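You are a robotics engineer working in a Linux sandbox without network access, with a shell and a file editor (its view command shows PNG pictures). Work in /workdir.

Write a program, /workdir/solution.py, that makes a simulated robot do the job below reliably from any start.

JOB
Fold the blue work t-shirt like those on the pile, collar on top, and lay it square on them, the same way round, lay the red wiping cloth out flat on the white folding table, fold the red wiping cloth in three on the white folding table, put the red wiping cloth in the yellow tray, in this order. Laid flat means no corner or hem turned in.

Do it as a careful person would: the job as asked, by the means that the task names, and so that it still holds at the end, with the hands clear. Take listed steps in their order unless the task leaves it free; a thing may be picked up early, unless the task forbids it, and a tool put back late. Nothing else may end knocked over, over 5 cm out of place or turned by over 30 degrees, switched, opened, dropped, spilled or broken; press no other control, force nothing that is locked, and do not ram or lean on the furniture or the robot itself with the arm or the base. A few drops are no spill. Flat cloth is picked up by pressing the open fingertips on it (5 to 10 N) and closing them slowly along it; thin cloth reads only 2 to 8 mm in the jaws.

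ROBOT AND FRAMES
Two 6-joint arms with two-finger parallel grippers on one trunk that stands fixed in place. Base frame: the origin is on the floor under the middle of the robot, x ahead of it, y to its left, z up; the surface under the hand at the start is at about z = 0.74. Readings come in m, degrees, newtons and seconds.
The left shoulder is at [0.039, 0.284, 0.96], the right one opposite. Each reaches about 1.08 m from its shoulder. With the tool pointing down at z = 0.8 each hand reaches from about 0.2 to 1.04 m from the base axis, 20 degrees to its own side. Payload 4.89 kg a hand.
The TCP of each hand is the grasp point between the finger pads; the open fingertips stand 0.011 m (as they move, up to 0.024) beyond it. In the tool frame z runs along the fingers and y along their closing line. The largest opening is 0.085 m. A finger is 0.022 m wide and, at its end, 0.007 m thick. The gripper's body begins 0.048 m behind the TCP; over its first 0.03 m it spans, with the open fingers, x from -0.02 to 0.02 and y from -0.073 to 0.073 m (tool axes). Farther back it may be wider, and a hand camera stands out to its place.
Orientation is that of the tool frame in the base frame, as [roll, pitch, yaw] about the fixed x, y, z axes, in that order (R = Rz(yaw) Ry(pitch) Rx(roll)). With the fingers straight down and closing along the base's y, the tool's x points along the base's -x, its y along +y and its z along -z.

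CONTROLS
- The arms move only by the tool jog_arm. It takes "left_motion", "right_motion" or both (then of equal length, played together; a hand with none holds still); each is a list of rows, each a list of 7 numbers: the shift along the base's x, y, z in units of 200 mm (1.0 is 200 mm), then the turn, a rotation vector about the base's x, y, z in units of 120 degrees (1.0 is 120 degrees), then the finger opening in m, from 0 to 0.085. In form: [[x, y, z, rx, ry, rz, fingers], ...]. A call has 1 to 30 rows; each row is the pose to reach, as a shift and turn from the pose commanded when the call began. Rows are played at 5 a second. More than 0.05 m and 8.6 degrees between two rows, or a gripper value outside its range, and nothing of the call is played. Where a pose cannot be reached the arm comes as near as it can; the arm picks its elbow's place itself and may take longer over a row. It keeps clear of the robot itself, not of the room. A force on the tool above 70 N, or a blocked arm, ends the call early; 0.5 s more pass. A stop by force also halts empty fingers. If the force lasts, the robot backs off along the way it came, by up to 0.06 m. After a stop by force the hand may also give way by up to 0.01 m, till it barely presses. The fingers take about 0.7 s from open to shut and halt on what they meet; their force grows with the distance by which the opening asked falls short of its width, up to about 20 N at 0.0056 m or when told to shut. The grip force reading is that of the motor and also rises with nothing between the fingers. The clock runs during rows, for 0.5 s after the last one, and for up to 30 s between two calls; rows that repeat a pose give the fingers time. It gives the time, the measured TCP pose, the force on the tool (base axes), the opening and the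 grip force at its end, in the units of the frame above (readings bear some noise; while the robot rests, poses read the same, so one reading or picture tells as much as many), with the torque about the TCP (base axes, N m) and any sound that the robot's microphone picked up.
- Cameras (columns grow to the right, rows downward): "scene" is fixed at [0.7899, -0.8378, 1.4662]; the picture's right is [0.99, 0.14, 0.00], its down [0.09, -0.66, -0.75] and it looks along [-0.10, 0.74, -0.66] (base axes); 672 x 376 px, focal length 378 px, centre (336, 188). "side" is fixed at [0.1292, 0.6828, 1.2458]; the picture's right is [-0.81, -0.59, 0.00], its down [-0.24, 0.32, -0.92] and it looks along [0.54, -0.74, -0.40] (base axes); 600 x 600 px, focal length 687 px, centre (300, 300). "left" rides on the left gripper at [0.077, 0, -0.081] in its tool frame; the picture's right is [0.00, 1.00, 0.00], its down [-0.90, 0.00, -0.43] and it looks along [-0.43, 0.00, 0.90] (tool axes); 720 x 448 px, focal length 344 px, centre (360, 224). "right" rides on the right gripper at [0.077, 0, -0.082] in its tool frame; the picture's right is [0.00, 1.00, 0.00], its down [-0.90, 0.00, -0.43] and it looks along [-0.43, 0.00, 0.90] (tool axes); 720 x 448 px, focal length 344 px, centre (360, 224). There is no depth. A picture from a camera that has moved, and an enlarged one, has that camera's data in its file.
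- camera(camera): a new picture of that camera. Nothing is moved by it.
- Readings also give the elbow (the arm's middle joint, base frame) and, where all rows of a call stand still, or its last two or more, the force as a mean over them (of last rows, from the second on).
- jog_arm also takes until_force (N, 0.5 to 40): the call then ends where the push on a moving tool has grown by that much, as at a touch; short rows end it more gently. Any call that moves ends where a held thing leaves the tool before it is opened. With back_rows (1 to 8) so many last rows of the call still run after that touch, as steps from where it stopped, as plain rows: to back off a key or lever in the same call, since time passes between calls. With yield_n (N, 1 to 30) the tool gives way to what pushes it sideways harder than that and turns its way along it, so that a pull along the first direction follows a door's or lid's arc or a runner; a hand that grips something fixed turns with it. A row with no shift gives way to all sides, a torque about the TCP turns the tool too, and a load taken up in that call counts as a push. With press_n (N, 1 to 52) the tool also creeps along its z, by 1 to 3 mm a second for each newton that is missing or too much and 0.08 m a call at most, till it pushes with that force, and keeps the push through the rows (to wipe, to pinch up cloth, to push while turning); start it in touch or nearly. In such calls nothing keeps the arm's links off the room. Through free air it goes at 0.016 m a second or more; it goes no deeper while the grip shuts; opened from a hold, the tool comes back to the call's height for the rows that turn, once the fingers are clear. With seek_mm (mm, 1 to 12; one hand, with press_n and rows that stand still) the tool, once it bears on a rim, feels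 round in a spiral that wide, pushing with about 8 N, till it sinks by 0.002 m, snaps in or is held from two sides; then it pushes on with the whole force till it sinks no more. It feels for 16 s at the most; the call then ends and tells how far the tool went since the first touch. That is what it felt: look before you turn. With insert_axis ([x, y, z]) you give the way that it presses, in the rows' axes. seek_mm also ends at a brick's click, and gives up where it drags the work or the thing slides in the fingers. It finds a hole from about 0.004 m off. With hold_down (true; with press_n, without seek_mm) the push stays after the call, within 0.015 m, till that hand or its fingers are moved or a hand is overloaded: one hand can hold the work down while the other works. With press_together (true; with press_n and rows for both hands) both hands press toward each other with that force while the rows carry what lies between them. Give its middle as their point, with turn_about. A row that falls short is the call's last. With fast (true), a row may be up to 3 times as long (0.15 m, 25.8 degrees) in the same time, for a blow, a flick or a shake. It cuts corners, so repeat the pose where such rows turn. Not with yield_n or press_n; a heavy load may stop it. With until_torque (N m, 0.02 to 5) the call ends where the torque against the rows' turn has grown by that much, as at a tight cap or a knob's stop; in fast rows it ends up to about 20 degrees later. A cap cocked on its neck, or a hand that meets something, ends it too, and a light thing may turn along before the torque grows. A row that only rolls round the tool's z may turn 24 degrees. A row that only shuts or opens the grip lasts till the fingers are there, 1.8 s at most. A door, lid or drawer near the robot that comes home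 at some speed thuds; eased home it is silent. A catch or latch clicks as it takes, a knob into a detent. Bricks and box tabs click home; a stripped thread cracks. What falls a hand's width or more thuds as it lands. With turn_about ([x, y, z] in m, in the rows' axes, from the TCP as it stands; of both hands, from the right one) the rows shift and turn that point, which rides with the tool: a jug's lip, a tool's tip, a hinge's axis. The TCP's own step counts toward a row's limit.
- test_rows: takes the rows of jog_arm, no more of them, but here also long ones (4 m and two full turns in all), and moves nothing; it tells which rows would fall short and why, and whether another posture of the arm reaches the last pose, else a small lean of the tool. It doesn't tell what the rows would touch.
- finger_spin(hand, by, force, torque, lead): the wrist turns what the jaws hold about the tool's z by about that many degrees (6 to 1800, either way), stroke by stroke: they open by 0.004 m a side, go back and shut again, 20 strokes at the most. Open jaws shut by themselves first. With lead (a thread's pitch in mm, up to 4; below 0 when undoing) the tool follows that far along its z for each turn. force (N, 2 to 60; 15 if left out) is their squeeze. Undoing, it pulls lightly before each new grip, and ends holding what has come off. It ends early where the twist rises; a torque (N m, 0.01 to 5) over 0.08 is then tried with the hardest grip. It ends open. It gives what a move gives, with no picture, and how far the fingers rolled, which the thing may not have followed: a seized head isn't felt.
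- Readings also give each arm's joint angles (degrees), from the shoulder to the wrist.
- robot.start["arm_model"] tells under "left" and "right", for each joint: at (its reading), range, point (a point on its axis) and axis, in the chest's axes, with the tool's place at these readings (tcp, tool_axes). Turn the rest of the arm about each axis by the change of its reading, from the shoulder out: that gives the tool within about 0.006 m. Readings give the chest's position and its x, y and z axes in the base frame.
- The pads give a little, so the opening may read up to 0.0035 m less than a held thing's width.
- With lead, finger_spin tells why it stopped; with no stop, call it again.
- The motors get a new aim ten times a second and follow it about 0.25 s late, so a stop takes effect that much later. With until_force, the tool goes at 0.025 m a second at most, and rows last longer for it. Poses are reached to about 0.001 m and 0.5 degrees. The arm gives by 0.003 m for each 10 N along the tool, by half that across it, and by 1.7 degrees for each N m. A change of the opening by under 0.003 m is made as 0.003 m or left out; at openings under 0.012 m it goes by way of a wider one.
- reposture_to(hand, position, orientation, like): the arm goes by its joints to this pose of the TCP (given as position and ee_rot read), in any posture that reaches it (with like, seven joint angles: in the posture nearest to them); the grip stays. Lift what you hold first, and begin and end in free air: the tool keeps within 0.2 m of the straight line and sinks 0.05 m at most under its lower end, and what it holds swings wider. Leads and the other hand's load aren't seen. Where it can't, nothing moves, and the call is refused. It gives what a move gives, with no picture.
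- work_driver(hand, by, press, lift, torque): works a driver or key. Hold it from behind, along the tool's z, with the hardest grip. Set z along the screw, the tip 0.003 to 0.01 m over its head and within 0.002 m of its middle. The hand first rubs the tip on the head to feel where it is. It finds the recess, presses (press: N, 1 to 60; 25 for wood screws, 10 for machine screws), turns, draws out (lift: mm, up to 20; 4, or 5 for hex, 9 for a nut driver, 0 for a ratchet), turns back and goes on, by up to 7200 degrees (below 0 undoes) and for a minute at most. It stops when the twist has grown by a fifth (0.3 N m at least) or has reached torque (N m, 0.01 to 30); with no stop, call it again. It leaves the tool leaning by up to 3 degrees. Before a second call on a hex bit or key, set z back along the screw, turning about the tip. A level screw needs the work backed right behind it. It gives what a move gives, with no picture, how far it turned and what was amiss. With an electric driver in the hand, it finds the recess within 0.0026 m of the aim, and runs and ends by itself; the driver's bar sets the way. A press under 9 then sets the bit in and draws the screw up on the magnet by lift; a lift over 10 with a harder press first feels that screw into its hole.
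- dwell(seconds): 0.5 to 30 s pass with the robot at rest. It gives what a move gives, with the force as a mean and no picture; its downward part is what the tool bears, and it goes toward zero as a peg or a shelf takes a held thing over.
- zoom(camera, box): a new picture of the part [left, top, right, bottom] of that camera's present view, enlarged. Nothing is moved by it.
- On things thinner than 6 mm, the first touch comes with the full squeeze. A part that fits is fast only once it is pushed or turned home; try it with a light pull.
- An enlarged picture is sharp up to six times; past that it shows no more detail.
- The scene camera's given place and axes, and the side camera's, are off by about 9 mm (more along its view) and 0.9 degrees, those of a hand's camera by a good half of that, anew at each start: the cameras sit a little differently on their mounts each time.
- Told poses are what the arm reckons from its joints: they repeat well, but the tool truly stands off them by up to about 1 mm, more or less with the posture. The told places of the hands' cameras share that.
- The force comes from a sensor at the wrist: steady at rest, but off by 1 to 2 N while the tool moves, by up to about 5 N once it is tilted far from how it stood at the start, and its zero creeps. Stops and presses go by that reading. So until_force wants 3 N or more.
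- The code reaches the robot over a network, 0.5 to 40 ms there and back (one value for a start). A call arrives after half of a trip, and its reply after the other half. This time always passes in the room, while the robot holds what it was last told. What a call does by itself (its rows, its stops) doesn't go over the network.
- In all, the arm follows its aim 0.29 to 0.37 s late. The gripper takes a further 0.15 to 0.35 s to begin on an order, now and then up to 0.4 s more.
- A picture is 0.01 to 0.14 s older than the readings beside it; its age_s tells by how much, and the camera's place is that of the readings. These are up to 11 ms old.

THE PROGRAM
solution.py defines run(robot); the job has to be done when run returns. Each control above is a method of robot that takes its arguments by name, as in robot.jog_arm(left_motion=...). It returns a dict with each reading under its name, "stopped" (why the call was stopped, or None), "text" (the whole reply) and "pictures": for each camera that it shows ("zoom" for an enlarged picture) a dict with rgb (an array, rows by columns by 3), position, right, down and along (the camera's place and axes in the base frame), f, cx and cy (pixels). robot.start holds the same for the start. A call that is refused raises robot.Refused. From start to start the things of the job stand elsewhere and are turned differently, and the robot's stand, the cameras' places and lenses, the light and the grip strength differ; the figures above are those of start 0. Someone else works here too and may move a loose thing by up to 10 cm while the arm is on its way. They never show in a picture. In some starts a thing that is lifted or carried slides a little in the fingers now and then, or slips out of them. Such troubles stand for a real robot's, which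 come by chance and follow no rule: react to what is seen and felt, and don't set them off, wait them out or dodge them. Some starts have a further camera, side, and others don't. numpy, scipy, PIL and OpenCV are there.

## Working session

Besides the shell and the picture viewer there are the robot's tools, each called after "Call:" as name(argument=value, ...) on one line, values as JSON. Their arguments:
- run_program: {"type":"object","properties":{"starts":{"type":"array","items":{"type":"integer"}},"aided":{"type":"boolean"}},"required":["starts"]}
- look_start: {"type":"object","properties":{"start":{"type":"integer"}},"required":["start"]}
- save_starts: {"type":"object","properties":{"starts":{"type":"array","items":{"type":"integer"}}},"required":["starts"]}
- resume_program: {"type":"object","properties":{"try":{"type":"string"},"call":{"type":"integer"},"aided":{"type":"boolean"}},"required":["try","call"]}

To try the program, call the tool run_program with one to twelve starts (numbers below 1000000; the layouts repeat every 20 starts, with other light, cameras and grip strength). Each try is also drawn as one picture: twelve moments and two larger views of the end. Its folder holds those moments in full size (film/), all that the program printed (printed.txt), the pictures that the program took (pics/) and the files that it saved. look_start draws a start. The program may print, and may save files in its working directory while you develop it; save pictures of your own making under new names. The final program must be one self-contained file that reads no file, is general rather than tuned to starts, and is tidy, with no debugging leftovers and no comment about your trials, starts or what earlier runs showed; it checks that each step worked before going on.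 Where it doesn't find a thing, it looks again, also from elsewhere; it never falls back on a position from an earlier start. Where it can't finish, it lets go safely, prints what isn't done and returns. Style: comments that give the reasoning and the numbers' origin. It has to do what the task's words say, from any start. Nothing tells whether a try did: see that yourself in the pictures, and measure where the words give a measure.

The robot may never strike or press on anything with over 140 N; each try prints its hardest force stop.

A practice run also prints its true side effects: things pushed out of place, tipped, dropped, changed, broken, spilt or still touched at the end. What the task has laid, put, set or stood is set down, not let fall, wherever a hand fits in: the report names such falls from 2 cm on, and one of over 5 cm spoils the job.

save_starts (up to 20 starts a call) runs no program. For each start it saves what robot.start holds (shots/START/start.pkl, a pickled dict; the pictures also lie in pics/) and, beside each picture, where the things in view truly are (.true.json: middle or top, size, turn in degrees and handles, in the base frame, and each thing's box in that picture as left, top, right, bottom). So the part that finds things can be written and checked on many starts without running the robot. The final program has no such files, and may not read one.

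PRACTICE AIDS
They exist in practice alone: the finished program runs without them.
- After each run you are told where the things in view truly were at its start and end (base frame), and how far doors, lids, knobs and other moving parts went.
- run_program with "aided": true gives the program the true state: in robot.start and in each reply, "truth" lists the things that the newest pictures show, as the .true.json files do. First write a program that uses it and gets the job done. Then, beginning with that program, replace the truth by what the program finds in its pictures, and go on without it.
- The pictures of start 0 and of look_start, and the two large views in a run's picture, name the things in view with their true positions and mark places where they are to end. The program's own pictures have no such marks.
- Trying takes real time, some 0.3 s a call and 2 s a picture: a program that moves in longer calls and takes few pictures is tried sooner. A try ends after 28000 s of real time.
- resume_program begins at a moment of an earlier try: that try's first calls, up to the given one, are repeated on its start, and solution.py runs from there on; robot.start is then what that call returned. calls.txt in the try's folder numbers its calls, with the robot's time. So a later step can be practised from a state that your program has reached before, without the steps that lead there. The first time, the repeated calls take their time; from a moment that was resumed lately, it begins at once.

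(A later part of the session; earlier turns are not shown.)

```bash
cd /workdir; cat dev/src/c_shirt.py
```

```text
# ---------------------------------------------------------------------------- the shirt

FRINGE = 0.003      # a colour's outline falls about a pixel and half a cell inside the true edge
PILE_RIM = 0.03     # height of the pile's outline; seen from above, 1 cm of error is 2 % in size
# Both hands can serve a pile that is this far ahead and no farther left: the right arm reaches over
# its far edge, and at its near edge the left hand stays clear of its own shoulder.
PILE_X, PILE_Y = 0.515, 0.38
RIGHT_REST = Pose(np.array([0.38, -0.28, TABLE + 0.25]), tool(), OPEN)


def survey(eyes):
    """Six views of the table, three from each camera, turned so that the mounts' errors show."""
    views = []
    for yaw, left, right in ((0, (0.48, 0.30), (0.48, -0.25)),
                             (80, (0.62, 0.45), (0.62, -0.08)),
                             (155, (0.74, 0.22), (0.72, -0.28))):
        views += eyes.look(left=eyes.viewpoint(left, 0.56, -yaw, -15), right=eyes.viewpoint(right, 0.56, yaw, -15))
    eyes.arms.move(left=eyes.viewpoint((0.6, 0.4), 0.56, -90), right=eyes.viewpoint((0.5, -0.25), 0.45, 60))
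    return views


def find_pile(eyes, views, shirt=None):
    """The pile's rectangle; `shirt` is a footprint to leave out."""
    whole, prints = garments(eyes, views, PILE_RIM)
    if shirt is not None:
        whole &= ~shirt
    for patch in patches(opened(whole, 0.015), 0.05):
        box = fit_box(patch)
        if box.length < 0.5 and any(patch[cell_of(middle)] for middle in prints):
            return Box(box.frame, box.length + 2 * FRINGE, box.width + 2 * FRINGE)
    return None


def look_at_pile(eyes, near, shirt=None):
    for aside in (0, 0.05):
        views = eyes.look(left=eyes.viewpoint(near + [0, aside], 0.6, -90, -13))
        pile = find_pile(eyes, views, shirt)
        if pile:
            note('pile', pile.frame.origin, pile.frame.yaw, pile.length, pile.width)  # DEV
            return pile
    raise Unfinished("the pile can't be seen")


class Outline:
    """A shirt that lies along the frame's u axis, measured from its footprint."""

    def __init__(self, mask, frame):
        self.mask, self.frame = mask, frame
        self.u, self.v = frame.local(MAP[mask])
        self.hem = np.percentile(self.u, 0.5) - FRINGE
        self.top = self.u.max()

    def edge(self, side, u):
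        """v of the left (side 1) or right (side -1) edge at u."""
        return side * (np.max(side * self.v[abs(self.u - u) < 0.01]) + FRINGE)

    def ends(self, v):
        """u of the hem and of the shoulder on the lengthwise line at v."""
        line = self.u[abs(self.v - v) < 0.006]
        return line.min() - FRINGE, line.max() + FRINGE


def look_at_shirt(eyes, shirt, pile):
    """The shirt as it lies now; the frame's middle line runs through its print."""
    middle = shirt.frame.place((shirt.hem + shirt.top) / 2, 0.03)
    views = eyes.look(left=eyes.viewpoint(middle, 0.56, -90, -13), right=RIGHT_REST)[:1]
    whole, prints = garments(eyes, views, 0.004)
    u, v = pile.frame.local(MAP)
    whole &= (abs(u) > pile.length / 2 + 0.015) | (abs(v) > pile.width / 2 + 0.015)
    mask = patches(opened(whole, 0.006), 0.1)[0]
    middle = [point for point in prints if mask[cell_of(point)]][0]
    now = Outline(mask, Frame(middle, shirt.frame.yaw))
    note('shirt', middle, 'hem', now.hem, 'top', now.top, 'edges', np.array([[now.edge(s, now.hem + k) for k in (0.03, 0.15, 0.3, 0.45, 0.55, 0.62)] for s in (-1, 1)]), say=True)  # DEV
    return now


def tuck_side(arms, shirt, side, near_v, far_v, draw=0.0):
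    """Folds one side under, along the line from near_v at the hem to far_v at the shoulder.

    Both ends of the line are pinched, raised inward at 45 degrees till the flap hangs free, and
    brought back the same way: the flap is laid down first and the body on it, so the print stays on
    top and the shirt never has to be turned over. Then the shirt is drawn outward by `draw`.
    """
    frame = shirt.frame
    near = at(frame.place(shirt.ends(near_v)[0] + 0.03, near_v), 0.005)
    far = at(frame.place(shirt.ends(far_v)[1] - 0.04, far_v), 0.005)
    along, outward = np.r_[frame.u, 0], side * np.r_[frame.v, 0]

    # The hands lean apart along the line and roll apart across it, so that the arms pass each other.
    def far_turn(roll):
        return tool(frame.yaw, 30, roll)

    def near_turn(roll):
        return tool(frame.yaw, -30, roll)

    def station(far_in, far_up, far_roll, near_in, near_up, near_roll):
        a, b = far - far_in * outward + far_up * UP, near - near_in * outward + near_up * UP
        across = (a - b) - ((a - b) @ along) * along
        spare = np.sqrt((np.linalg.norm(far - near) + 0.004) ** 2 - across @ across) - (a - b) @ along
        return Pose(a + spare / 2 * along, far_turn(far_roll)), Pose(b - spare / 2 * along, near_turn(near_roll))

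    left, right = touching(far, far_turn(0), 0.05), touching(near, near_turn(0), 0.05)
    arms.move(left=[left._replace(tip=far + [-0.15, 0.05, 0.3]), Pose(), left._replace(tip=left.tip + 0.03 * UP)],
              right=[right._replace(tip=near + [0, -0.08, 0.06]), right._replace(tip=right.tip + 0.02 * UP), Pose()])
    if not arms.pinch(left=left, right=right):
        raise Interrupted("the pinch is empty")
    far[2], near[2] = arms.tip("left")[2], arms.tip("right")[2]
    # The flap is 0.23 m wide at the sleeve and 0.11 m at the hem.
    way = [station(0.02, 0.04, -10, 0.015, 0.03, 20),
           station(0.08, 0.10, -25, 0.06, 0.07, 45),
           station(0.21, 0.23, -30, 0.14, 0.15, 45),
           station(0.08, 0.10, -30, 0.07, 0.075, 45 if side < 0 else 25)]
    last_rolls = (-10, 25) if side < 0 else (-25, 0)
    way.append(station(0.02, 0.02, last_rolls[0], 0.02, 0.02, last_rolls[1]))
    if draw > 0.005:
        way.append(station(0.02 - draw, 0.02, last_rolls[0], 0.02 - draw, 0.02, last_rolls[1]))
    arms.move(step=0.04, left=[pair[0] for pair in way], right=[pair[1] for pair in way])
    far, near = arms.tip("left"), arms.tip("right")
    loose = [Pose(gap=0.035)] * 2
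    arms.move(left=loose + [Pose(far + 0.02 * outward + 0.08 * UP), Pose(far + [-0.1, 0.03, 0.2])],
              right=loose + [Pose(near + 0.01 * outward + 0.035 * UP), Pose(near + [0, -0.15, 0.1])])


def draw_pile(arms, eyes, pile, goal, shirt):
    """Slides the pile to `goal` with the open fingertips pressed on it. Returns it and its height."""
    height = None
    for _ in range(4):
        shift = goal - pile.frame.origin
        if height and abs(shift[0]) < 0.02 and -0.015 < shift[1] < 0.03:
            break
        over = touching(at(pile.frame.origin + 0.1 * shift, (height or 0.05) + 0.012), tool(-90), OPEN)
        arms.move(left=[over._replace(tip=over.tip + 0.06 * UP), over])
        arms.move(feel=dict(until_force=5), left=Pose(over.tip - 0.05 * UP))
        # Pressed with 12 N the pile holds to the fingertips better than to the table.
        arms.move(feel=dict(press_n=12), left=[Pose()] * 3)
        height = arms.tip("left")[2] - touching(at(goal, 0), tool(-90), OPEN).tip[2] + 0.002
        note('height', height)  # DEV
        arms.move(step=0.02, feel=dict(press_n=12), left=[Pose(arms.tip("left") + np.r_[shift, 0]), Pose()])
        arms.move(left=Pose(arms.tip("left") + 0.04 * UP))
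        pile = look_at_pile(eyes, goal, grown(shirt.mask, 0.004))
    return pile, height


def lay_on_pile(arms, strip, pile, height):
    """Lifts the strip by its middle, so that it hangs doubled, and lays it on the pile toward the robot."""
    frame = strip.frame
    fold = strip.top - pile.length - 0.002
    middle = (strip.edge(1, fold) + strip.edge(-1, fold)) / 2
    spread = P['spread']
    grips = {"left": touching(at(frame.place(fold, middle + spread), 0.009), tool(frame.yaw - 90, P['ll']), 0.06),
             "right": touching(at(frame.place(fold, middle - spread), 0.009), tool(frame.yaw + 90, 30), 0.06)}
    arms.move(**{hand: [pose._replace(tip=pose.tip + 0.12 * UP), pose._replace(tip=pose.tip + 0.03 * UP)]
                 for hand, pose in grips.items()})
    if not arms.pinch(**grips):
        raise Interrupted("the pinch is empty")
    sides = {hand: frame.local(arms.tip(hand)[:2])[1] - middle for hand in HANDS}

    def station(base, u, v, up, roll):
        # The right hand points forward as it rises: only so does its arm reach that far.
        return (Pose(at(base.place(u, v + sides["left"] + 0.002), up), tool(base.yaw - 90, P['ll'])),
                Pose(at(base.place(u, v + sides["right"] - 0.002), up), tool(base.yaw + 90, 30 + roll / 6, -roll)))

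    far = pile.length / 2 + 0.012
    ahead = min(0.2, 0.76 - frame.place(fold, 0)[0])
    way = [station(frame, fold + 0.01, middle, 0.04, 0),
           station(frame, fold + ahead, middle, 0.37, 45),
           station(frame, fold + ahead, middle, height + pile.length + 0.02, 55),
           station(pile.frame, far, 0, height + pile.length + 0.02, 68)]
    arms.move(step=0.04, left=[pair[0] for pair in way], right=[pair[1] for pair in way])
    arms.robot.camera(camera='side') if 'side' in arms.robot.start['pictures'] else 0  # DEV
    way = [station(pile.frame, far, 0, height + pile.length - 0.005, 68),
           station(pile.frame, far - 0.04, 0, height + pile.length - 0.055, 60),
           station(pile.frame, far - 0.2, 0, height + pile.length - 0.2, 27),
           station(pile.frame, -pile.length / 2 + 0.022, 0, height + 0.022, 0)]
    arms.move(step=0.04, left=[pair[0] for pair in way], right=[pair[1] for pair in way])
    back = np.r_[-0.015 * pile.frame.u, 0.08]
    arms.move(**{hand: [Pose(gap=0.035)] * 2 + [Pose(arms.tip(hand) + 0.005 * UP), Pose(arms.tip(hand) + back)]
                 for hand in HANDS})
    arms.move(right=RIGHT_REST, left=Pose(arms.tip("left") + [0.1, 0, 0.1]))


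def push_pile(arms, pile, yaw, distance):
    """Pushes the pile along the heading `yaw` with the open fingertips against its foot."""
    ahead = heading(yaw)
    reach = abs(ahead @ pile.frame.u) * pile.length / 2 + abs(ahead @ pile.frame.v) * pile.width / 2
    # Leaning 15 degrees, the fingers touch only the bottom shirt, and the camera stands over the pile.
    turn = tool(yaw % 360 - 180, -15)
    start = touching(at(pile.frame.origin - (reach + 0.045) * ahead, 0.005), turn, OPEN)
    end = start.tip + np.r_[(distance + 0.045 - 0.011) * ahead, 0]   # 0.011: half a finger's width
    arms.move(left=[start._replace(tip=start.tip + 0.12 * UP), start])
    arms.move(step=0.02, left=Pose(end))
    arms.move(left=[Pose(end - np.r_[0.025 * ahead, 0]), Pose(end + np.r_[-0.04 * ahead, 0.12])])


def return_pile(arms, eyes, pile, stack, home):
    """Pushes the pile back to the frame `home`; `stack` is its outline with the new shirt on it."""
    for _ in range(3):
        start = pile.frame.origin
        for yaw in (home.yaw + 180, home.yaw + 90):
            distance = (home.origin - pile.frame.origin) @ heading(yaw)
            if distance > 0.015:
                push_pile(arms, pile, yaw, distance)
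                pile = pile._replace(frame=Frame(pile.frame.origin + distance * heading(yaw), home.yaw))
        before, stack = stack, look_at_pile(eyes, pile.frame.origin)
        pile = pile._replace(frame=Frame(start + stack.frame.origin - before.frame.origin, home.yaw))
        if np.linalg.norm(pile.frame.origin - home.origin) < 0.025:
            break
    return pile


def fold_shirt(arms, eyes):
    views = survey(eyes)
    mask, frame = find_flat_shirt(eyes, views)
    others = opened(garments(eyes, views, 0.002)[0] & ~grown(mask, 0.01), 0.02)
    eyes.calibrate(views, grown(mask, 0.03) & ~grown(others, 0.04))
    shirt = Outline(*find_flat_shirt(eyes, views))
    pile = find_pile(eyes, views, shirt.mask)
    pile = look_at_pile(eyes, pile.frame.origin, grown(shirt.mask, 0.004))
    note('shirt', shirt.frame.origin, shirt.frame.yaw, shirt.hem, shirt.top, 'pile', pile.frame.origin, pile.frame.yaw, pile.length, pile.width, say=True)  # DEV
    half = pile.width / 2 - 0.001
    shirt0 = shirt  # DEV
    draw = np.clip(shirt.frame.origin[1] + 2 * half + 0.05 - PILE_Y, 0.03, 0.12)
    tuck_side(arms, shirt, -1, -half + 0.008, -half + 0.002, draw)
    shirt = look_at_shirt(eyes, shirt, pile)
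    tuck_side(arms, shirt, 1, half - 0.002, half - 0.002, 0.025)
    shirt = look_at_shirt(eyes, shirt, pile)
    pile = look_at_pile(eyes, pile.frame.origin, grown(shirt.mask, 0.004))
    home = pile.frame
    beside = MAP[shirt.mask]
    beside = beside[abs(beside[:, 0] - PILE_X) < pile.length / 2, 1].max() + half + 0.02
    goal = np.array([max(PILE_X, home.origin[0]), beside])
    pile, height = draw_pile(arms, eyes, pile, goal, shirt)
    lay_on_pile(arms, shirt, pile, height)
    note('before', pile.frame.origin, pile.frame.yaw, pile.length, pile.width, say=True)  # DEV
    stack = look_at_pile(eyes, pile.frame.origin)
    note('after', stack.frame.origin, stack.frame.yaw, stack.length, stack.width, say=True)  # DEV
    eyes.look(right=Pose(at(pile.frame.origin + [-0.02, -0.33], 0.11), tool(90, 45), OPEN))  # DEV
    arms.move(right=RIGHT_REST)  # DEV
    if P.get('stop'): return  # DEV
    pile = return_pile(arms, eyes, pile, stack, home)
    eyes.spot = shirt0  # DEV
    note('home', home.origin, home.yaw, 'now', pile.frame.origin, pile.frame.yaw, say=True)  # DEV
```

```bash
cd /workdir; cat dev/src/d_cloth.py; cat dev/src/z_dev.py; cat dev/e4lib.py; cat dev/e4.py; cat dev/build.py; cat dev/e3.py
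```

```text
# ---------------------------------------------------------------------------- the wiping cloth

# A pointed place on an outline, `run` along it: `inward` halves its angle, `doubt` is 0 for a clean right angle.
Corner = namedtuple("Corner", "point run inward doubt")
Cloth = namedtuple("Cloth", "mask box girth corners shade")


def outline_of(eyes, view, colour, height):
    """The outline of the picture's largest patch of this colour, as points 1 mm apart on the table."""
    contours, _ = cv2.findContours(view.colour[colour].astype(np.uint8), cv2.RETR_EXTERNAL, cv2.CHAIN_APPROX_NONE)
    if not contours:
        return None
    pixels = ndimage.gaussian_filter1d(max(contours, key=cv2.contourArea)[:, 0].astype(float), 1, axis=0, mode="wrap")
    points = view.points(np.r_[pixels, pixels[:1]], height, eyes.error[view.hand])[:, :2]
    run = np.r_[0, np.cumsum(np.linalg.norm(np.diff(points, axis=0), axis=1))]
    return np.column_stack([np.interp(np.arange(0, run[-1], 0.001), run, column) for column in points.T])


def corners_of(outline):
    """The outline's pointed places, those most like a corner of the cloth first.

    A corner has two straight sides at a right angle; where a fold sticks out, it is rounded.
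    The sides are tried close to the point and, for a corner whose very tip is turned in, farther off.
    """
    corners = []
    for near, far in ((4, 26), (22, 60)):   # mm along the outline
        reach = (near + far) // 2
        sharp = (bearing((np.roll(outline, reach, axis=0) - outline).T)
                 - bearing((np.roll(outline, -reach, axis=0) - outline).T)) % 360
        for k in np.flatnonzero((sharp == ndimage.minimum_filter1d(sharp, 31, mode="wrap")) & (sharp < 135)):
            middles, directions, bend = [], [], 0
            for way in (1, -1):
                side = outline[(k + way * np.arange(near, far)) % len(outline)]
                middles.append(side.mean(axis=0))
                _, spread, axes = np.linalg.svd(side - middles[-1])
                directions.append(axes[0] * np.sign(axes[0] @ (side[-1] - side[0])))
                bend += spread[1] / np.sqrt(len(side))
            angle = (bearing(directions[1]) - bearing(directions[0])) % 360
            apex = middles[0] + directions[0] * np.linalg.lstsq(np.transpose(directions), middles[1] - middles[0])[0][0]
            missing = np.linalg.norm(apex - outline[k])
            # Straight sides stray by about 0.3 mm in the picture, those of a fold by 1 mm and more.
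            doubt = bend / 0.0005 + abs(angle - 90) / 12 + max(missing - 0.003, 0) / 0.008
            corners.append(Corner(outline[k], k / 1000, heading(bearing(directions[0]) + angle / 2), doubt))
    corners.sort(key=lambda corner: corner.doubt)
    return [corner for k, corner in enumerate(corners)
            if all(np.linalg.norm(corner.point - better.point) > 0.025 for better in corners[:k])]


def hem_toward(corner, point):
    """Which hem of the corner runs toward the point, 1 left or -1 right of `inward`, and by how many degrees it misses."""
    off = wrapped(bearing(point - corner.point) - bearing(corner.inward))
    return np.sign(off), abs(abs(off) - 45)


def best_hem(cloth, near):
    """The two corners, the left one first, that a hem most likely joins; None if there are none.

    A fold along a hem looks like a hem, so long ones are preferred, and those `near` where a true one was laid.
    """
    pairs = []
    for left, right in combinations(sorted(cloth.corners, key=lambda corner: -corner.point[1]), 2):
        (way, miss), (back, miss_back) = hem_toward(left, right.point), hem_toward(right, left.point)
        length, run = np.linalg.norm(left.point - right.point), abs(left.run - right.run)
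        detour = min(run, cloth.girth - run) / length - 1
        doubt = left.doubt + right.doubt + (miss + miss_back) / 15 + detour / 0.15
        if way != back and length > 0.18 and doubt < 10:
            away = np.linalg.norm((left.point + right.point) / 2 - near)
            pairs.append((doubt + away / 0.06 - length / 0.04, (left, right), doubt))
    note('pairs', *['%.1f/%.1f' % (p[2], p[0]) for p in pairs])  # DEV
    return min(pairs, key=lambda pair: pair[0])[1] if pairs else None


def darkest_side(light, mask, box):
    """How bright the table is right beside the box's most shaded side, against 2.5 cm farther out."""
    out = ndimage.distance_transform_edt(~mask) * CELL
    u, v = box.frame.local(MAP)
    u, v = u / box.length, v / box.width
    sides = [(along > 0.25) & (abs(across) < 0.42) for along, across in ((u, v), (-u, v), (v, u), (-v, u))]
    return min(light[side & (abs(out - 0.005) < 0.0019)].mean() / (light[side & (abs(out - 0.025) < 0.005)].mean() + 1e-6)
               for side in sides)


def look_at_cloth(eyes, near):
    """The wiping cloth, seen whole from above."""
    for _ in range(4):
        view, = eyes.look(right=eyes.toward("right", near, 0.54))
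        mask, seen = eyes.chart([view], "red", 0.003)
        mask = patches(mask, 0.003)[0]
        box = fit_box(mask, 0, 45)
        if eyes.arms.holds("left") or seen[grown(mask, 0.006)].all():
            outline = outline_of(eyes, view, "red", 0.003)
            tray = grown(opened(eyes.chart([view], "yellow", 0.02)[0], 0.01), 0.035)
            corners = [corner for corner in corners_of(outline) if not tray[cell_of(corner.point)]]
            shade = darkest_side(eyes.project(view, [view.light], 0.003)[0], mask, box)
            note('cloth', box.frame.origin, 'area %.4f' % area(mask), 'box', box.frame.yaw, box.length, box.width, 'fill', area(mask) / box.length / box.width, 'shade', shade, 'corners', *['%.1f' % c.doubt for c in corners[:5]], say=True)  # DEV
            return Cloth(mask, box, len(outline) / 1000, corners, shade)
        near = box.frame.origin
    raise Unfinished("the wiping cloth can't be seen")


NIP = 0.06


def rest(hand, spot):
    """A pose beside the work at `spot`, out of the other hand's way and view."""
    side = 1 if hand == "left" else -1
    return Pose(at([0.5, spot[1] + 0.34 * side], 0.25), tool(-45 * side), OPEN)


def corner_grip(corner, hem, lean=15):
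    """The pose that pinches a corner across one of its hems: 1 is the hem to the left of `inward`."""
    along = Frame(corner.point, bearing(corner.inward) + 45 * hem)
    return touching(at(along.place(P['side'], -hem * (NIP / 2 + P['in'])), 0.007), tool(along.yaw, lean), NIP)


def from_above(hand, grip):
    """The way down to a grip."""
    return [grip._replace(tip=grip.tip - 0.15 * grip.turn.apply(UP)), grip._replace(tip=grip.tip + 0.03 * UP)]


def let_go(arms, hands):
    arms.move(**{hand: [Pose(gap=NIP)] * 4 + [Pose(arms.tip(hand) + 0.02 * UP), Pose(arms.tip(hand) + 0.1 * UP)]
                 for hand in hands})


def draw_out(arms, eyes, corner, spot, hang):
    """Draws the cloth out by one corner, so that a second one trails beside it, and takes that too."""
    grip = corner_grip(corner, 1, 0)
    arms.move(left=from_above("left", grip), right=rest("right", np.minimum(spot, corner.point)))
    if not arms.pinch(left=grip):
        raise Interrupted("the pinch is empty")
    goal = spot + [0, 0.14]
    if hang:
        way = [Pose(grip.tip + 0.15 * UP), Pose(at(goal - [0, 0.36], 0.3), tool(-45)), Pose(at(goal - [0, 0.08], 0.04))]
    else:
        way = [Pose(grip.tip + np.r_[-0.03 * corner.inward, 0.04]), Pose(at(goal - [0, 0.02], 0.04), tool(-45))]
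    arms.move(left=way + [Pose(at(goal, 0.04), tool(0, 0, -25) * tool().inv() * tool(-45))])
    cloth = look_at_cloth(eyes, goal - [0, 0.2])
    others = [other for other in cloth.corners if np.linalg.norm(other.point - goal) > 0.13]
    # The cloth trails as a fan. The two next corners lie on its sides, the opposite one inside it.
    fan = [bearing(goal - other.point) for other in others]
    second = others[np.argmin([other.doubt + min(ray - min(fan), max(fan) - ray) / 3 for other, ray in zip(others, fan)])]
    body = hem_toward(second, goal)[0]
    grip = corner_grip(second, body)
    arms.move(right=from_above("right", grip))
    if not arms.pinch(right=grip):
        raise Interrupted("the pinch is empty")
    return body, tool(-90 if body < 0 else 0)


def take_hem(arms, left, right):
    body = hem_toward(right, left.point)[0]
    grips = {"left": corner_grip(left, -body), "right": corner_grip(right, body)}
    arms.move(**{hand: from_above(hand, grip) for hand, grip in grips.items()})
    if not arms.pinch(**grips):
        raise Interrupted("the pinch is empty")
    return body, tool(-90, 15)


def lay_out(arms, spot, body, left_turn):
    """Lifts the cloth by the two corners held, stretches the hem between them and lays it out round `spot`."""
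    apart = np.linalg.norm((arms.tip("left") - arms.tip("right"))[:2])
    turns = {"left": left_turn, "right": tool(90, 15)}

    def station(ahead, up, apart):
        # High up and far out, the hands reach only if they point forward.
        forward = Rotation.from_euler("y", -80 * up * (body > 0), degrees=True)
        return {hand: Pose(at(spot + [body * ahead, side * apart / 2], up), forward * turns[hand])
                for hand, side in zip(HANDS, (1, -1))}

    def follow(*stations, **options):
        arms.move(**{hand: [poses[hand] for poses in stations] for hand in HANDS}, **options)

    follow({hand: Pose(arms.tip(hand) + 0.1 * UP) for hand in HANDS}, station(0.17, 0.31, apart))
    follow(station(0.17, 0.31, 0.5), feel=dict(until_force=P['stretch']))
    apart = arms.tip("left")[1] - arms.tip("right")[1] - 0.008
    note('apart', apart, 'body', body, say=True)  # DEV
    follow(station(0.17, 0.3, apart), station(0.15, 0.23, apart), station(-0.13, 0.04, apart), station(-0.16, 0.035, apart),
           station(-0.16 + P['back'], P['low'], apart), step=0.04)
    let_go(arms, HANDS)
    arms.move(left=rest("left", spot))
    return spot + [0.08 * body, 0]


def smooth_out(arms, left, right, spot):
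    """Slides the cloth along by fingertips laid on one hem, which draws out what is turned under behind."""
    body = hem_toward(right, left.point)[0]
    hem = Frame((left.point + right.point) / 2, bearing(left.point - right.point) - 90)
    half = np.linalg.norm(left.point - right.point) / 2 - 0.055
    grips = {hand: touching(at(hem.place(0.02 * body, side * half), 0.006), tool(hem.yaw), 0.07)
             for hand, side in zip(HANDS, (1, -1))}
    arms.move(**{hand: from_above(hand, grip) for hand, grip in grips.items()})
    arms.move(step=0.025, **grips)
    arms.move(feel=dict(press_n=4), **{hand: [Pose()] * 2 for hand in HANDS})
    arms.move(step=0.02, feel=dict(press_n=4), **{hand: Pose(arms.tip(hand) - np.r_[0.1 * body * hem.u, 0]) for hand in HANDS})
    arms.move(**{hand: [Pose(arms.tip(hand) + 0.02 * UP), Pose(arms.tip(hand) + 0.1 * UP)] for hand in HANDS})
    arms.move(left=rest("left", spot))


def is_square(cloth):
    """Whether the cloth fills its rectangle, with a clean corner in each of the four."""
    box = cloth.box
    ends = [box.frame.place(u * box.length / 2, v * box.width / 2) for u in (1, -1) for v in (1, -1)]
    return area(cloth.mask) > 0.955 * box.length * box.width and all(
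        any(corner.doubt < 2.2 and np.linalg.norm(corner.point - end) < 0.015 for corner in cloth.corners) for end in ends)


def flatten_cloth(arms, eyes, near, spot):
    free, smoothed, before = near, True, 0
    for attempt in range(P.get('tries', 4)):
        cloth = look_at_cloth(eyes, near)
        if is_square(cloth) and cloth.shade > 0.87:
            return cloth
        pair = best_hem(cloth, free)
        near = spot
        if pair and not smoothed and area(cloth.mask) > 0.88 * cloth.box.length * cloth.box.width:
            note('smooth', say=True)  # DEV
            smooth_out(arms, *pair, spot)
            smoothed = True
        else:
            hold = take_hem(arms, *pair) if pair else draw_out(arms, eyes, cloth.corners[0], spot, attempt > 0 or P['hang'])
            free, smoothed = lay_out(arms, spot, *hold), False
            near = spot - [0.04 * hold[0], 0]
    raise Unfinished("the wiping cloth doesn't lie flat")


def fold_across(arms, box, line, way, spot):
    """Pinches the cloth at both sides on the line u = `line` and takes the hands through the (u, height) of `way`."""
    frame, half = box.frame, box.width / 2 - P['inset']
    grips = {hand: touching(at(frame.place(line, side * half), 0.008), tool(frame.yaw - 90 * side), NIP)
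             for hand, side in zip(HANDS, (1, -1))}
    arms.move(**{hand: from_above(hand, grip) for hand, grip in grips.items()})
    if not arms.pinch(**grips):
        raise Interrupted("the pinch is empty")
    arms.move(step=0.03, **{hand: [Pose(at(frame.place(u, side * (half + 0.002)), up)) for u, up in way]
                            for hand, side in zip(HANDS, (1, -1))})
    arms.move(**{hand: [Pose(gap=0.04)] * 3 + [Pose(arms.tip(hand) + 0.02 * UP), Pose(arms.tip(hand) + 0.1 * UP)] for hand in HANDS})
    arms.move(left=rest("left", spot))


def fold_in_three(arms, eyes, cloth, spot):
    box = cloth.box
    third = (box.length + 2 * FRINGE) / 3
    if P['fold'] == 'z':
        line = third / 2 + 0.005
        pivot = -third / 2 + 0.03
        fold_across(arms, box, line, [(pivot + 0.06, 0.04), (pivot, 0.075), (pivot - 0.055, 0.05), (pivot - 0.073, 0.015)], spot)
    for side in (1, -1) if P['fold'] != 'z' else ():
        edge = side * (box.length / 2 + FRINGE)
        if P['fold'] == 'tuck':
            line = edge - side * (third - 0.005)
            way = [(0.02, 0.03), (0.075, 0.09), (0.025, 0.04), (0, 0.018), (-0.015, 0.015)]
        else:
            line = edge - side * 0.028
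            way = [(0.02, 0.03), (0.06, 0.06), (0.11, 0.055), (0.135, 0.035), (0.13, 0.02)]
        fold_across(arms, box, line, [(line - side * inward, up) for inward, up in way], spot)
        cloth = look_at_cloth(eyes, cloth.box.frame.origin)
        box = fit_box(cloth.mask)
    return look_at_cloth(eyes, cloth.box.frame.origin) if P['fold'] == 'z' else cloth


def look_at_tray(eyes, near):
    """The tray's rim as a rectangle whose length points ahead or to the left."""
    for _ in range(4):
        view, = eyes.look(right=eyes.toward("right", near, 0.54))
        mask, seen = eyes.chart([view], "yellow", 0.03)
        found = patches(opened(ndimage.binary_fill_holes(mask), 0.015), 0.01)
        box = fit_box(found[0], 45, 90)
        if seen[grown(found[0], 0.005)].all():
            if box.length < box.width:
                box = Box(Frame(box.frame.origin, (box.frame.yaw + 135) % 180 - 45), box.width, box.length)
            note('tray', box.frame.origin, box.frame.yaw, box.length, box.width, say=True)  # DEV
            return box
        near = box.frame.origin
    raise Unfinished("the tray can't be seen")


def put_in_tray(arms, strip, tray):
    """Lifts the folded cloth by its right end and lays it along the tray, the free end first."""
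    end = strip.frame.place(0, -strip.width / 2 - FRINGE + 0.03)
    grip = touching(at(end, 0.012), tool(strip.frame.yaw), NIP)
    arms.move(right=[Pose(grip.tip + 0.15 * UP, grip.turn, NIP), grip._replace(tip=grip.tip + 0.03 * UP)])
    if not arms.pinch(right=grip):
        raise Interrupted("the pinch is empty")
    drop = strip.width - 0.05

    def station(u, up):
        # Far out, the hand reaches only if it points away from its shoulder.
        place = tray.frame.place(u, 0)
        out = place - SHOULDERS["right"]
        tilt = np.clip(250 * (np.linalg.norm(out) + 0.5 * up - 0.88), 0, 60)
        return Pose(at(place, up), Rotation.from_rotvec(tilt * np.r_[heading(bearing(out) - 90), 0], degrees=True) * tool(tray.frame.yaw - 90))

    arms.move(step=0.04, right=[Pose(at(end, 0.04)), Pose(at(end + 0.7 * drop * strip.frame.v, drop + 0.02)), Pose(at(end + 0.5 * drop * strip.frame.v, drop + 0.08)),
                                station(drop / 2 + 0.02, drop + 0.08), Pose(), Pose()])
    arms.robot.camera(camera='scene')  # DEV
    arms.move(step=0.03, right=[station(drop / 2 + 0.015, drop), station(drop / 2 - 0.02, drop - 0.04), station(-drop / 2 + 0.03, 0.045),
                                station(-drop / 2 + 0.005, 0.035), station(-drop / 2 + 0.01, 0.018)])
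    arms.move(right=[Pose(gap=0.045)] * 3 + [Pose(arms.tip("right") + 0.02 * UP), Pose(arms.tip("right") + 0.1 * UP)])


import time as _time
_T = [_time.time()]
def note(*a, say=False):
    s = ' '.join(np.array2string(np.asarray(x), precision=3, suppress_small=True) if isinstance(x, (np.ndarray, float)) else str(x) for x in a)
    with open('log.txt', 'a') as f:
        print(s, file=f)
    if say:
        print(s)
def trace(arms, part, feel):
    r = arms.reading; t = _time.time()
    extra = r['text'].split('chest axes')[1].split('\n', 1)[1:]
    note('%5.1f real %3.0f rows %2d' % (r['clock'], t - _T[0], len(next(iter(part.values()))) - 1),
         *['%s %s err %.3f F %s gap %.4f' % (h[0], arms.tip(h).round(3), np.linalg.norm(arms.tip(h) - p[-1].tip), r[h + '_wrist_force'], r[h + '_finger_gap']) for h, p in part.items()],
         feel or '', r['stopped'] or '', extra or '')
    _T[0] = t
P = dict(spread=0.085, half=0.135)
_last = {}
def tell(reply):
    for t in reply.get('truth') or []:
        if t['name'] in ('blue work t-shirt', 'red wiping cloth') or 'folded' in t['name'] or t['name'] == 'yellow tray':
            k = t['name'] + (str(t['centre'][2] > 0.76) if 'folded' in t['name'] else '')
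            s = ' '.join('%s %s' % (n, t[n]) for n in ('centre', 'yaw', 'own_corners', 'corners', 'neck', 'top_z', 'lies_open') if n in t)
            if _last.get(k) != s:
                _last[k] = s; note('   TRUTH', t['name'][:9], s)
def variant():
    import os
    for k in range(100):
        try: os.mkdir('/workdir/dev/var/%d' % k); return k
        except FileExistsError: pass
def load_errors(eyes, run=None):
    import glob, os
    start = os.getcwd().split('_')[-1]
    for d in sorted(glob.glob('/workdir/runs/*_%s' % start), reverse=True):
        try:
            e = eval([l for l in open(d + '/log.txt') if l.startswith('errors')][-1][7:])
            if any(e['left']): eyes.error = {h: np.array(x) for h, x in e.items()}; return
        except Exception: pass
    print('no calibration')
def shove(arms):
    t = [t for t in arms.robot.start['truth'] if t['name'] == 'blue work t-shirt'][0]['centre']
    tx, ty = t[0] - 0.013, t[1] + 0.002
    g = touching(at((tx, ty), 0.006), tool(-45), 0.06)
    arms.move(left=from_above('left', g), right=RIGHT_REST); arms.pinch(left=g)
    x = min(tx + 0.2, 0.82)
    arms.move(left=[Pose(at((tx, ty + 0.1), 0.42), tool(0, 30)), Pose(at((x, ty + 0.4), 0.42), tool(0, 40)), Pose(at((x, ty + 0.4), 0.1), tool(0, 10)), Pose(gap=OPEN), Pose(), Pose(), Pose(at((0.55, ty + 0.3), 0.25), tool())])
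    return tx, ty
def guarded(f):
    def run(robot):
        arms = Arms(robot); eyes = Eyes(arms)
        try: f(arms, eyes)
        except Exception as e:
            import traceback; print(' | '.join('%s:%d' % (x.name, x.lineno) for x in traceback.extract_tb(e.__traceback__)[1:]), repr(e))
        note('errors', repr({h: list(map(float, e.round(5))) for h, e in eyes.error.items()}))
    return run
def abreast(frame, u, half, up, tilt=0.0):
    swing = Rotation.from_rotvec(tilt * np.r_[frame.v, 0], degrees=True)
    return {hand: Pose(at(frame.place(u, side * half), up), swing * tool(frame.yaw - 90, P['a'] * side - P['b'] * frame.v[0])) for hand, side in zip(HANDS, (1, -1))}
def follow(arms, *stations, **options):
    arms.move(**{hand: [poses[hand] for poses in stations] for hand in HANDS}, **options)
def nip(arms, poses, gap):
    grips = {hand: touching(pose.tip, pose.turn, gap) for hand, pose in poses.items()}
    arms.move(**{hand: from_above(hand, grip) for hand, grip in grips.items()})
    if not arms.pinch(**grips):
        raise Interrupted("the pinch is empty")
def release(arms, spot, gap=0.04):
    arms.move(**{hand: [Pose(gap=gap)] * 3 + [Pose(arms.tip(hand) - 0.04 * arms.turn(hand).apply(UP)), Pose(arms.tip(hand) - 0.04 * arms.turn(hand).apply(UP) + 0.08 * UP)] for hand in HANDS})
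    arms.move(left=rest("left", spot))
def across(box, short):
    """frame whose u runs along the short (or long) side, yaw in -45..135"""
    yaw = box.frame.yaw + (0 if (box.length < box.width) == short else 90)
    yaw = (yaw + 45) % 180 - 45
    a, b = sorted((box.length, box.width), reverse=not short)
    return Box(Frame(box.frame.origin, yaw), a + 2 * FRINGE, b + 2 * FRINGE), -1
def zfold(arms, box, way, spot, inset=0.045, tilt=35, short=0.03, low=0.02):
    frame, half = box.frame, box.width / 2 - inset
    third = box.length / 3
    nip(arms, abreast(frame, -way * (third / 2 + P['off']), half, 0.005), P['nip'])
    pivot, r = third / 2 - 0.008, third - short
    follow(arms, *[abreast(frame, way * (pivot + k * r), half + 0.001, up, way * t * tilt) for k, up, t in ((-0.7, 0.5 * r, 0), (0, 0.85 * r, 0.33), (0.7, 0.6 * r, 0.66), (1, low, 1))], step=0.02)
    release(arms, spot)
def close_up(eyes, box):
    yaw = box.frame.yaw + (90 if box.frame.yaw < 45 else -90)
    eyes.look(right=Pose(at(box.frame.origin - 0.21 * heading(yaw), 0.06), tool(yaw, 35), OPEN))
    eyes.arms.move(right=Pose(eyes.arms.tip('right') + 0.1 * UP))
def carry(arms, box, way, goal, lay, spot, gap=0.05, off=0.004, inset=0.045):
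    frame, half = box.frame, box.width / 2 - inset
    u = way * (box.length / 2 + off - gap / 2)
    nip(arms, abreast(frame, u, half, 0.008, way * 3), gap)
    drop = box.length - 0.02
    follow(arms, abreast(frame, u - way * 0.02, half + 0.001, 0.04), abreast(frame, -way * 0.03, half + 0.001, drop + 0.05), step=0.025)
    follow(arms, abreast(goal, -lay * box.length / 2, half + 0.001, drop + 0.05, lay * 15), step=0.03)
    arms.robot.zoom(camera='scene', box=[200, 70, 440, 240])
    follow(arms, *[abreast(goal, lay * u, half + 0.001, up, lay * t) for u, up, t in ((-box.length / 2 + 0.01, drop + 0.005, 15), (-box.length / 2 + 0.04, drop - 0.02, 20), (box.length / 2 - 0.025, 0.02, 35))], step=0.02)
    release(arms, spot)
def abreast(frame, u, half, up, tilt=0.0):
    swing = Rotation.from_rotvec(tilt * np.r_[frame.v, 0], degrees=True)
    return {hand: Pose(at(frame.place(u, side * half), up), swing * tool(frame.yaw - 90, P['a'] * side - P['b'] * frame.v[0])) for hand, side in zip(HANDS, (1, -1))}
def follow(arms, *stations, **options):
    arms.move(**{hand: [poses[hand] for poses in stations] for hand in HANDS}, **options)
def nip(arms, poses, gap):
    grips = {hand: touching(pose.tip, pose.turn, gap) for hand, pose in poses.items()}
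    arms.move(**{hand: from_above(hand, grip) for hand, grip in grips.items()})
    if not arms.pinch(**grips):
        raise Interrupted("the pinch is empty")
def release(arms, spot, gap=0.04):
    arms.move(**{hand: [Pose(gap=gap)] * 3 + [Pose(arms.tip(hand) - 0.04 * arms.turn(hand).apply(UP)), Pose(arms.tip(hand) - 0.04 * arms.turn(hand).apply(UP) + 0.08 * UP)] for hand in HANDS})
    arms.move(left=rest("left", spot))
def across(box, short):
    """frame whose u runs along the short (or long) side, yaw in -45..135"""
    yaw = box.frame.yaw + (0 if (box.length < box.width) == short else 90)
    yaw = (yaw + 45) % 180 - 45
    a, b = sorted((box.length, box.width), reverse=not short)
    return Box(Frame(box.frame.origin, yaw), a + 2 * FRINGE, b + 2 * FRINGE), -1
def zfold(arms, box, way, spot, inset=0.045, tilt=35, short=0.03, low=0.02):
    frame, half = box.frame, box.width / 2 - inset
    third = box.length / 3
    nip(arms, abreast(frame, -way * (third / 2 + P['off']), half, 0.005), P['nip'])
    pivot, r = third / 2 - 0.008, third - short
    follow(arms, *[abreast(frame, way * (pivot + k * r), half + 0.001, up, way * t * tilt) for k, up, t in ((-0.7, 0.5 * r, 0), (0, 0.85 * r, 0.33), (0.7, 0.6 * r, 0.66), (1, low, 1))], step=0.02)
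    release(arms, spot)
def close_up(eyes, box):
    yaw = box.frame.yaw + (90 if box.frame.yaw < 45 else -90)
    eyes.look(right=Pose(at(box.frame.origin - 0.21 * heading(yaw), 0.06), tool(yaw, 35), OPEN))
    eyes.arms.move(right=Pose(eyes.arms.tip('right') + 0.1 * UP))
def carry(arms, box, way, goal, lay, spot, gap=0.05, off=0.004, inset=0.045):
    frame, half = box.frame, box.width / 2 - inset
    u = way * (box.length / 2 + off - gap / 2)
    nip(arms, abreast(frame, u, half, 0.008, way * 3), gap)
    drop = box.length - 0.02
    follow(arms, abreast(frame, u - way * 0.02, half + 0.001, 0.04), abreast(frame, -way * 0.03, half + 0.001, drop + 0.05), step=0.025)
    follow(arms, abreast(goal, -lay * box.length / 2, half + 0.001, drop + 0.05, lay * 15), step=0.03)
    arms.robot.zoom(camera='scene', box=[200, 70, 440, 240])
    follow(arms, *[abreast(goal, lay * u, half + 0.001, up, lay * t) for u, up, t in ((-box.length / 2 + 0.01, drop + 0.005, 15), (-box.length / 2 + 0.04, drop - 0.02, 20), (box.length / 2 - 0.025, 0.02, 35))], step=0.02)
    release(arms, spot)
def zfold(arms, box, way, spot):
    frame, half = box.frame, box.width / 2 - P['inset']
    third = box.length / 3
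    line = box.length / 2 - FRINGE - P['d']
    nip(arms, abreast(frame, -way * line, half, 0.005), P['nip'])
    pivot, r = third / 2 - P['slide'], third - P['sh']
    follow(arms, *[abreast(frame, way * (pivot + k * r), half + P['pull'], up, way * t * P['tilt']) for k, up, t in ((-0.7, 0.5 * r, 0), (0, 0.85 * r, 0.33), (0.7, 0.6 * r, 0.66), (1, P['lo'], 1))], step=0.02)
    release(arms, spot, P['og'])
@guarded
def run(arms, eyes):
    load_errors(eyes)
    P.update(a=0, b=0, d=0.093, nip=0.04, short=False, inset=0.045, slide=0.006, sh=0.022, tilt=35, lo=0.018, og=0.035, pull=0.001)
    S = dict(short=True, inset=0.035, a=3, b=3)
    V = [dict(), dict(d=0.087), dict(d=0.099), dict(S, d=0.095), dict(S, d=0.088), dict(S, d=0.081)][variant()]; P.update(V)
    spot = np.array([0.6, 0.0])
    cloth = look_at_cloth(eyes, spot)
    box, way = across(cloth.box, P['short'])
    zfold(arms, box, way, spot)
    cloth = look_at_cloth(eyes, spot)
import glob,sys,re
src=''.join(open(f).read() for f in sorted(glob.glob('/workdir/dev/src/[a-y]_*.py')))
if len(sys.argv)>1 and sys.argv[1]=='final':
    src=''.join(l for l in src.splitlines(True) if not l.rstrip().endswith('# DEV'))
    open('/workdir/solution.py','w').write(src)
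else:
    src+=open('/workdir/dev/src/z_dev.py').read()
    open('/workdir/dev/sol.py','w').write(src)
    if len(sys.argv)>1:
        open('/workdir/solution.py','w').write(src+(open(sys.argv[1]).read() if sys.argv[1]!='dev' else ''))
@guarded
def run(arms, eyes):
    P.update(stretch=4, side=0.02, tries=6, hang=False, back=0.005, low=0.01, inset=0.04); P['in']=-0.003
    P.update([dict(fold='z'),dict(fold='tuck'),dict(fold='over')][variant()%3]); print(P['fold'])
    load_errors(eyes)
    tx,ty=shove(arms)
    spot = np.array([max(0.55,tx-0.115), np.clip(0,ty-0.15,ty+0.05)])
    cloth = flatten_cloth(arms, eyes, np.array([tx-0.12, ty-0.37]), spot)
    note('FLAT', arms.reading['clock'])
    cloth = fold_in_three(arms, eyes, cloth, spot)
    tray = look_at_tray(eyes, np.array([tx+0.16, ty-0.53]))
    put_in_tray(arms, fit_box(cloth.mask), tray)
    look_at_cloth(eyes, tray.frame.origin)
```

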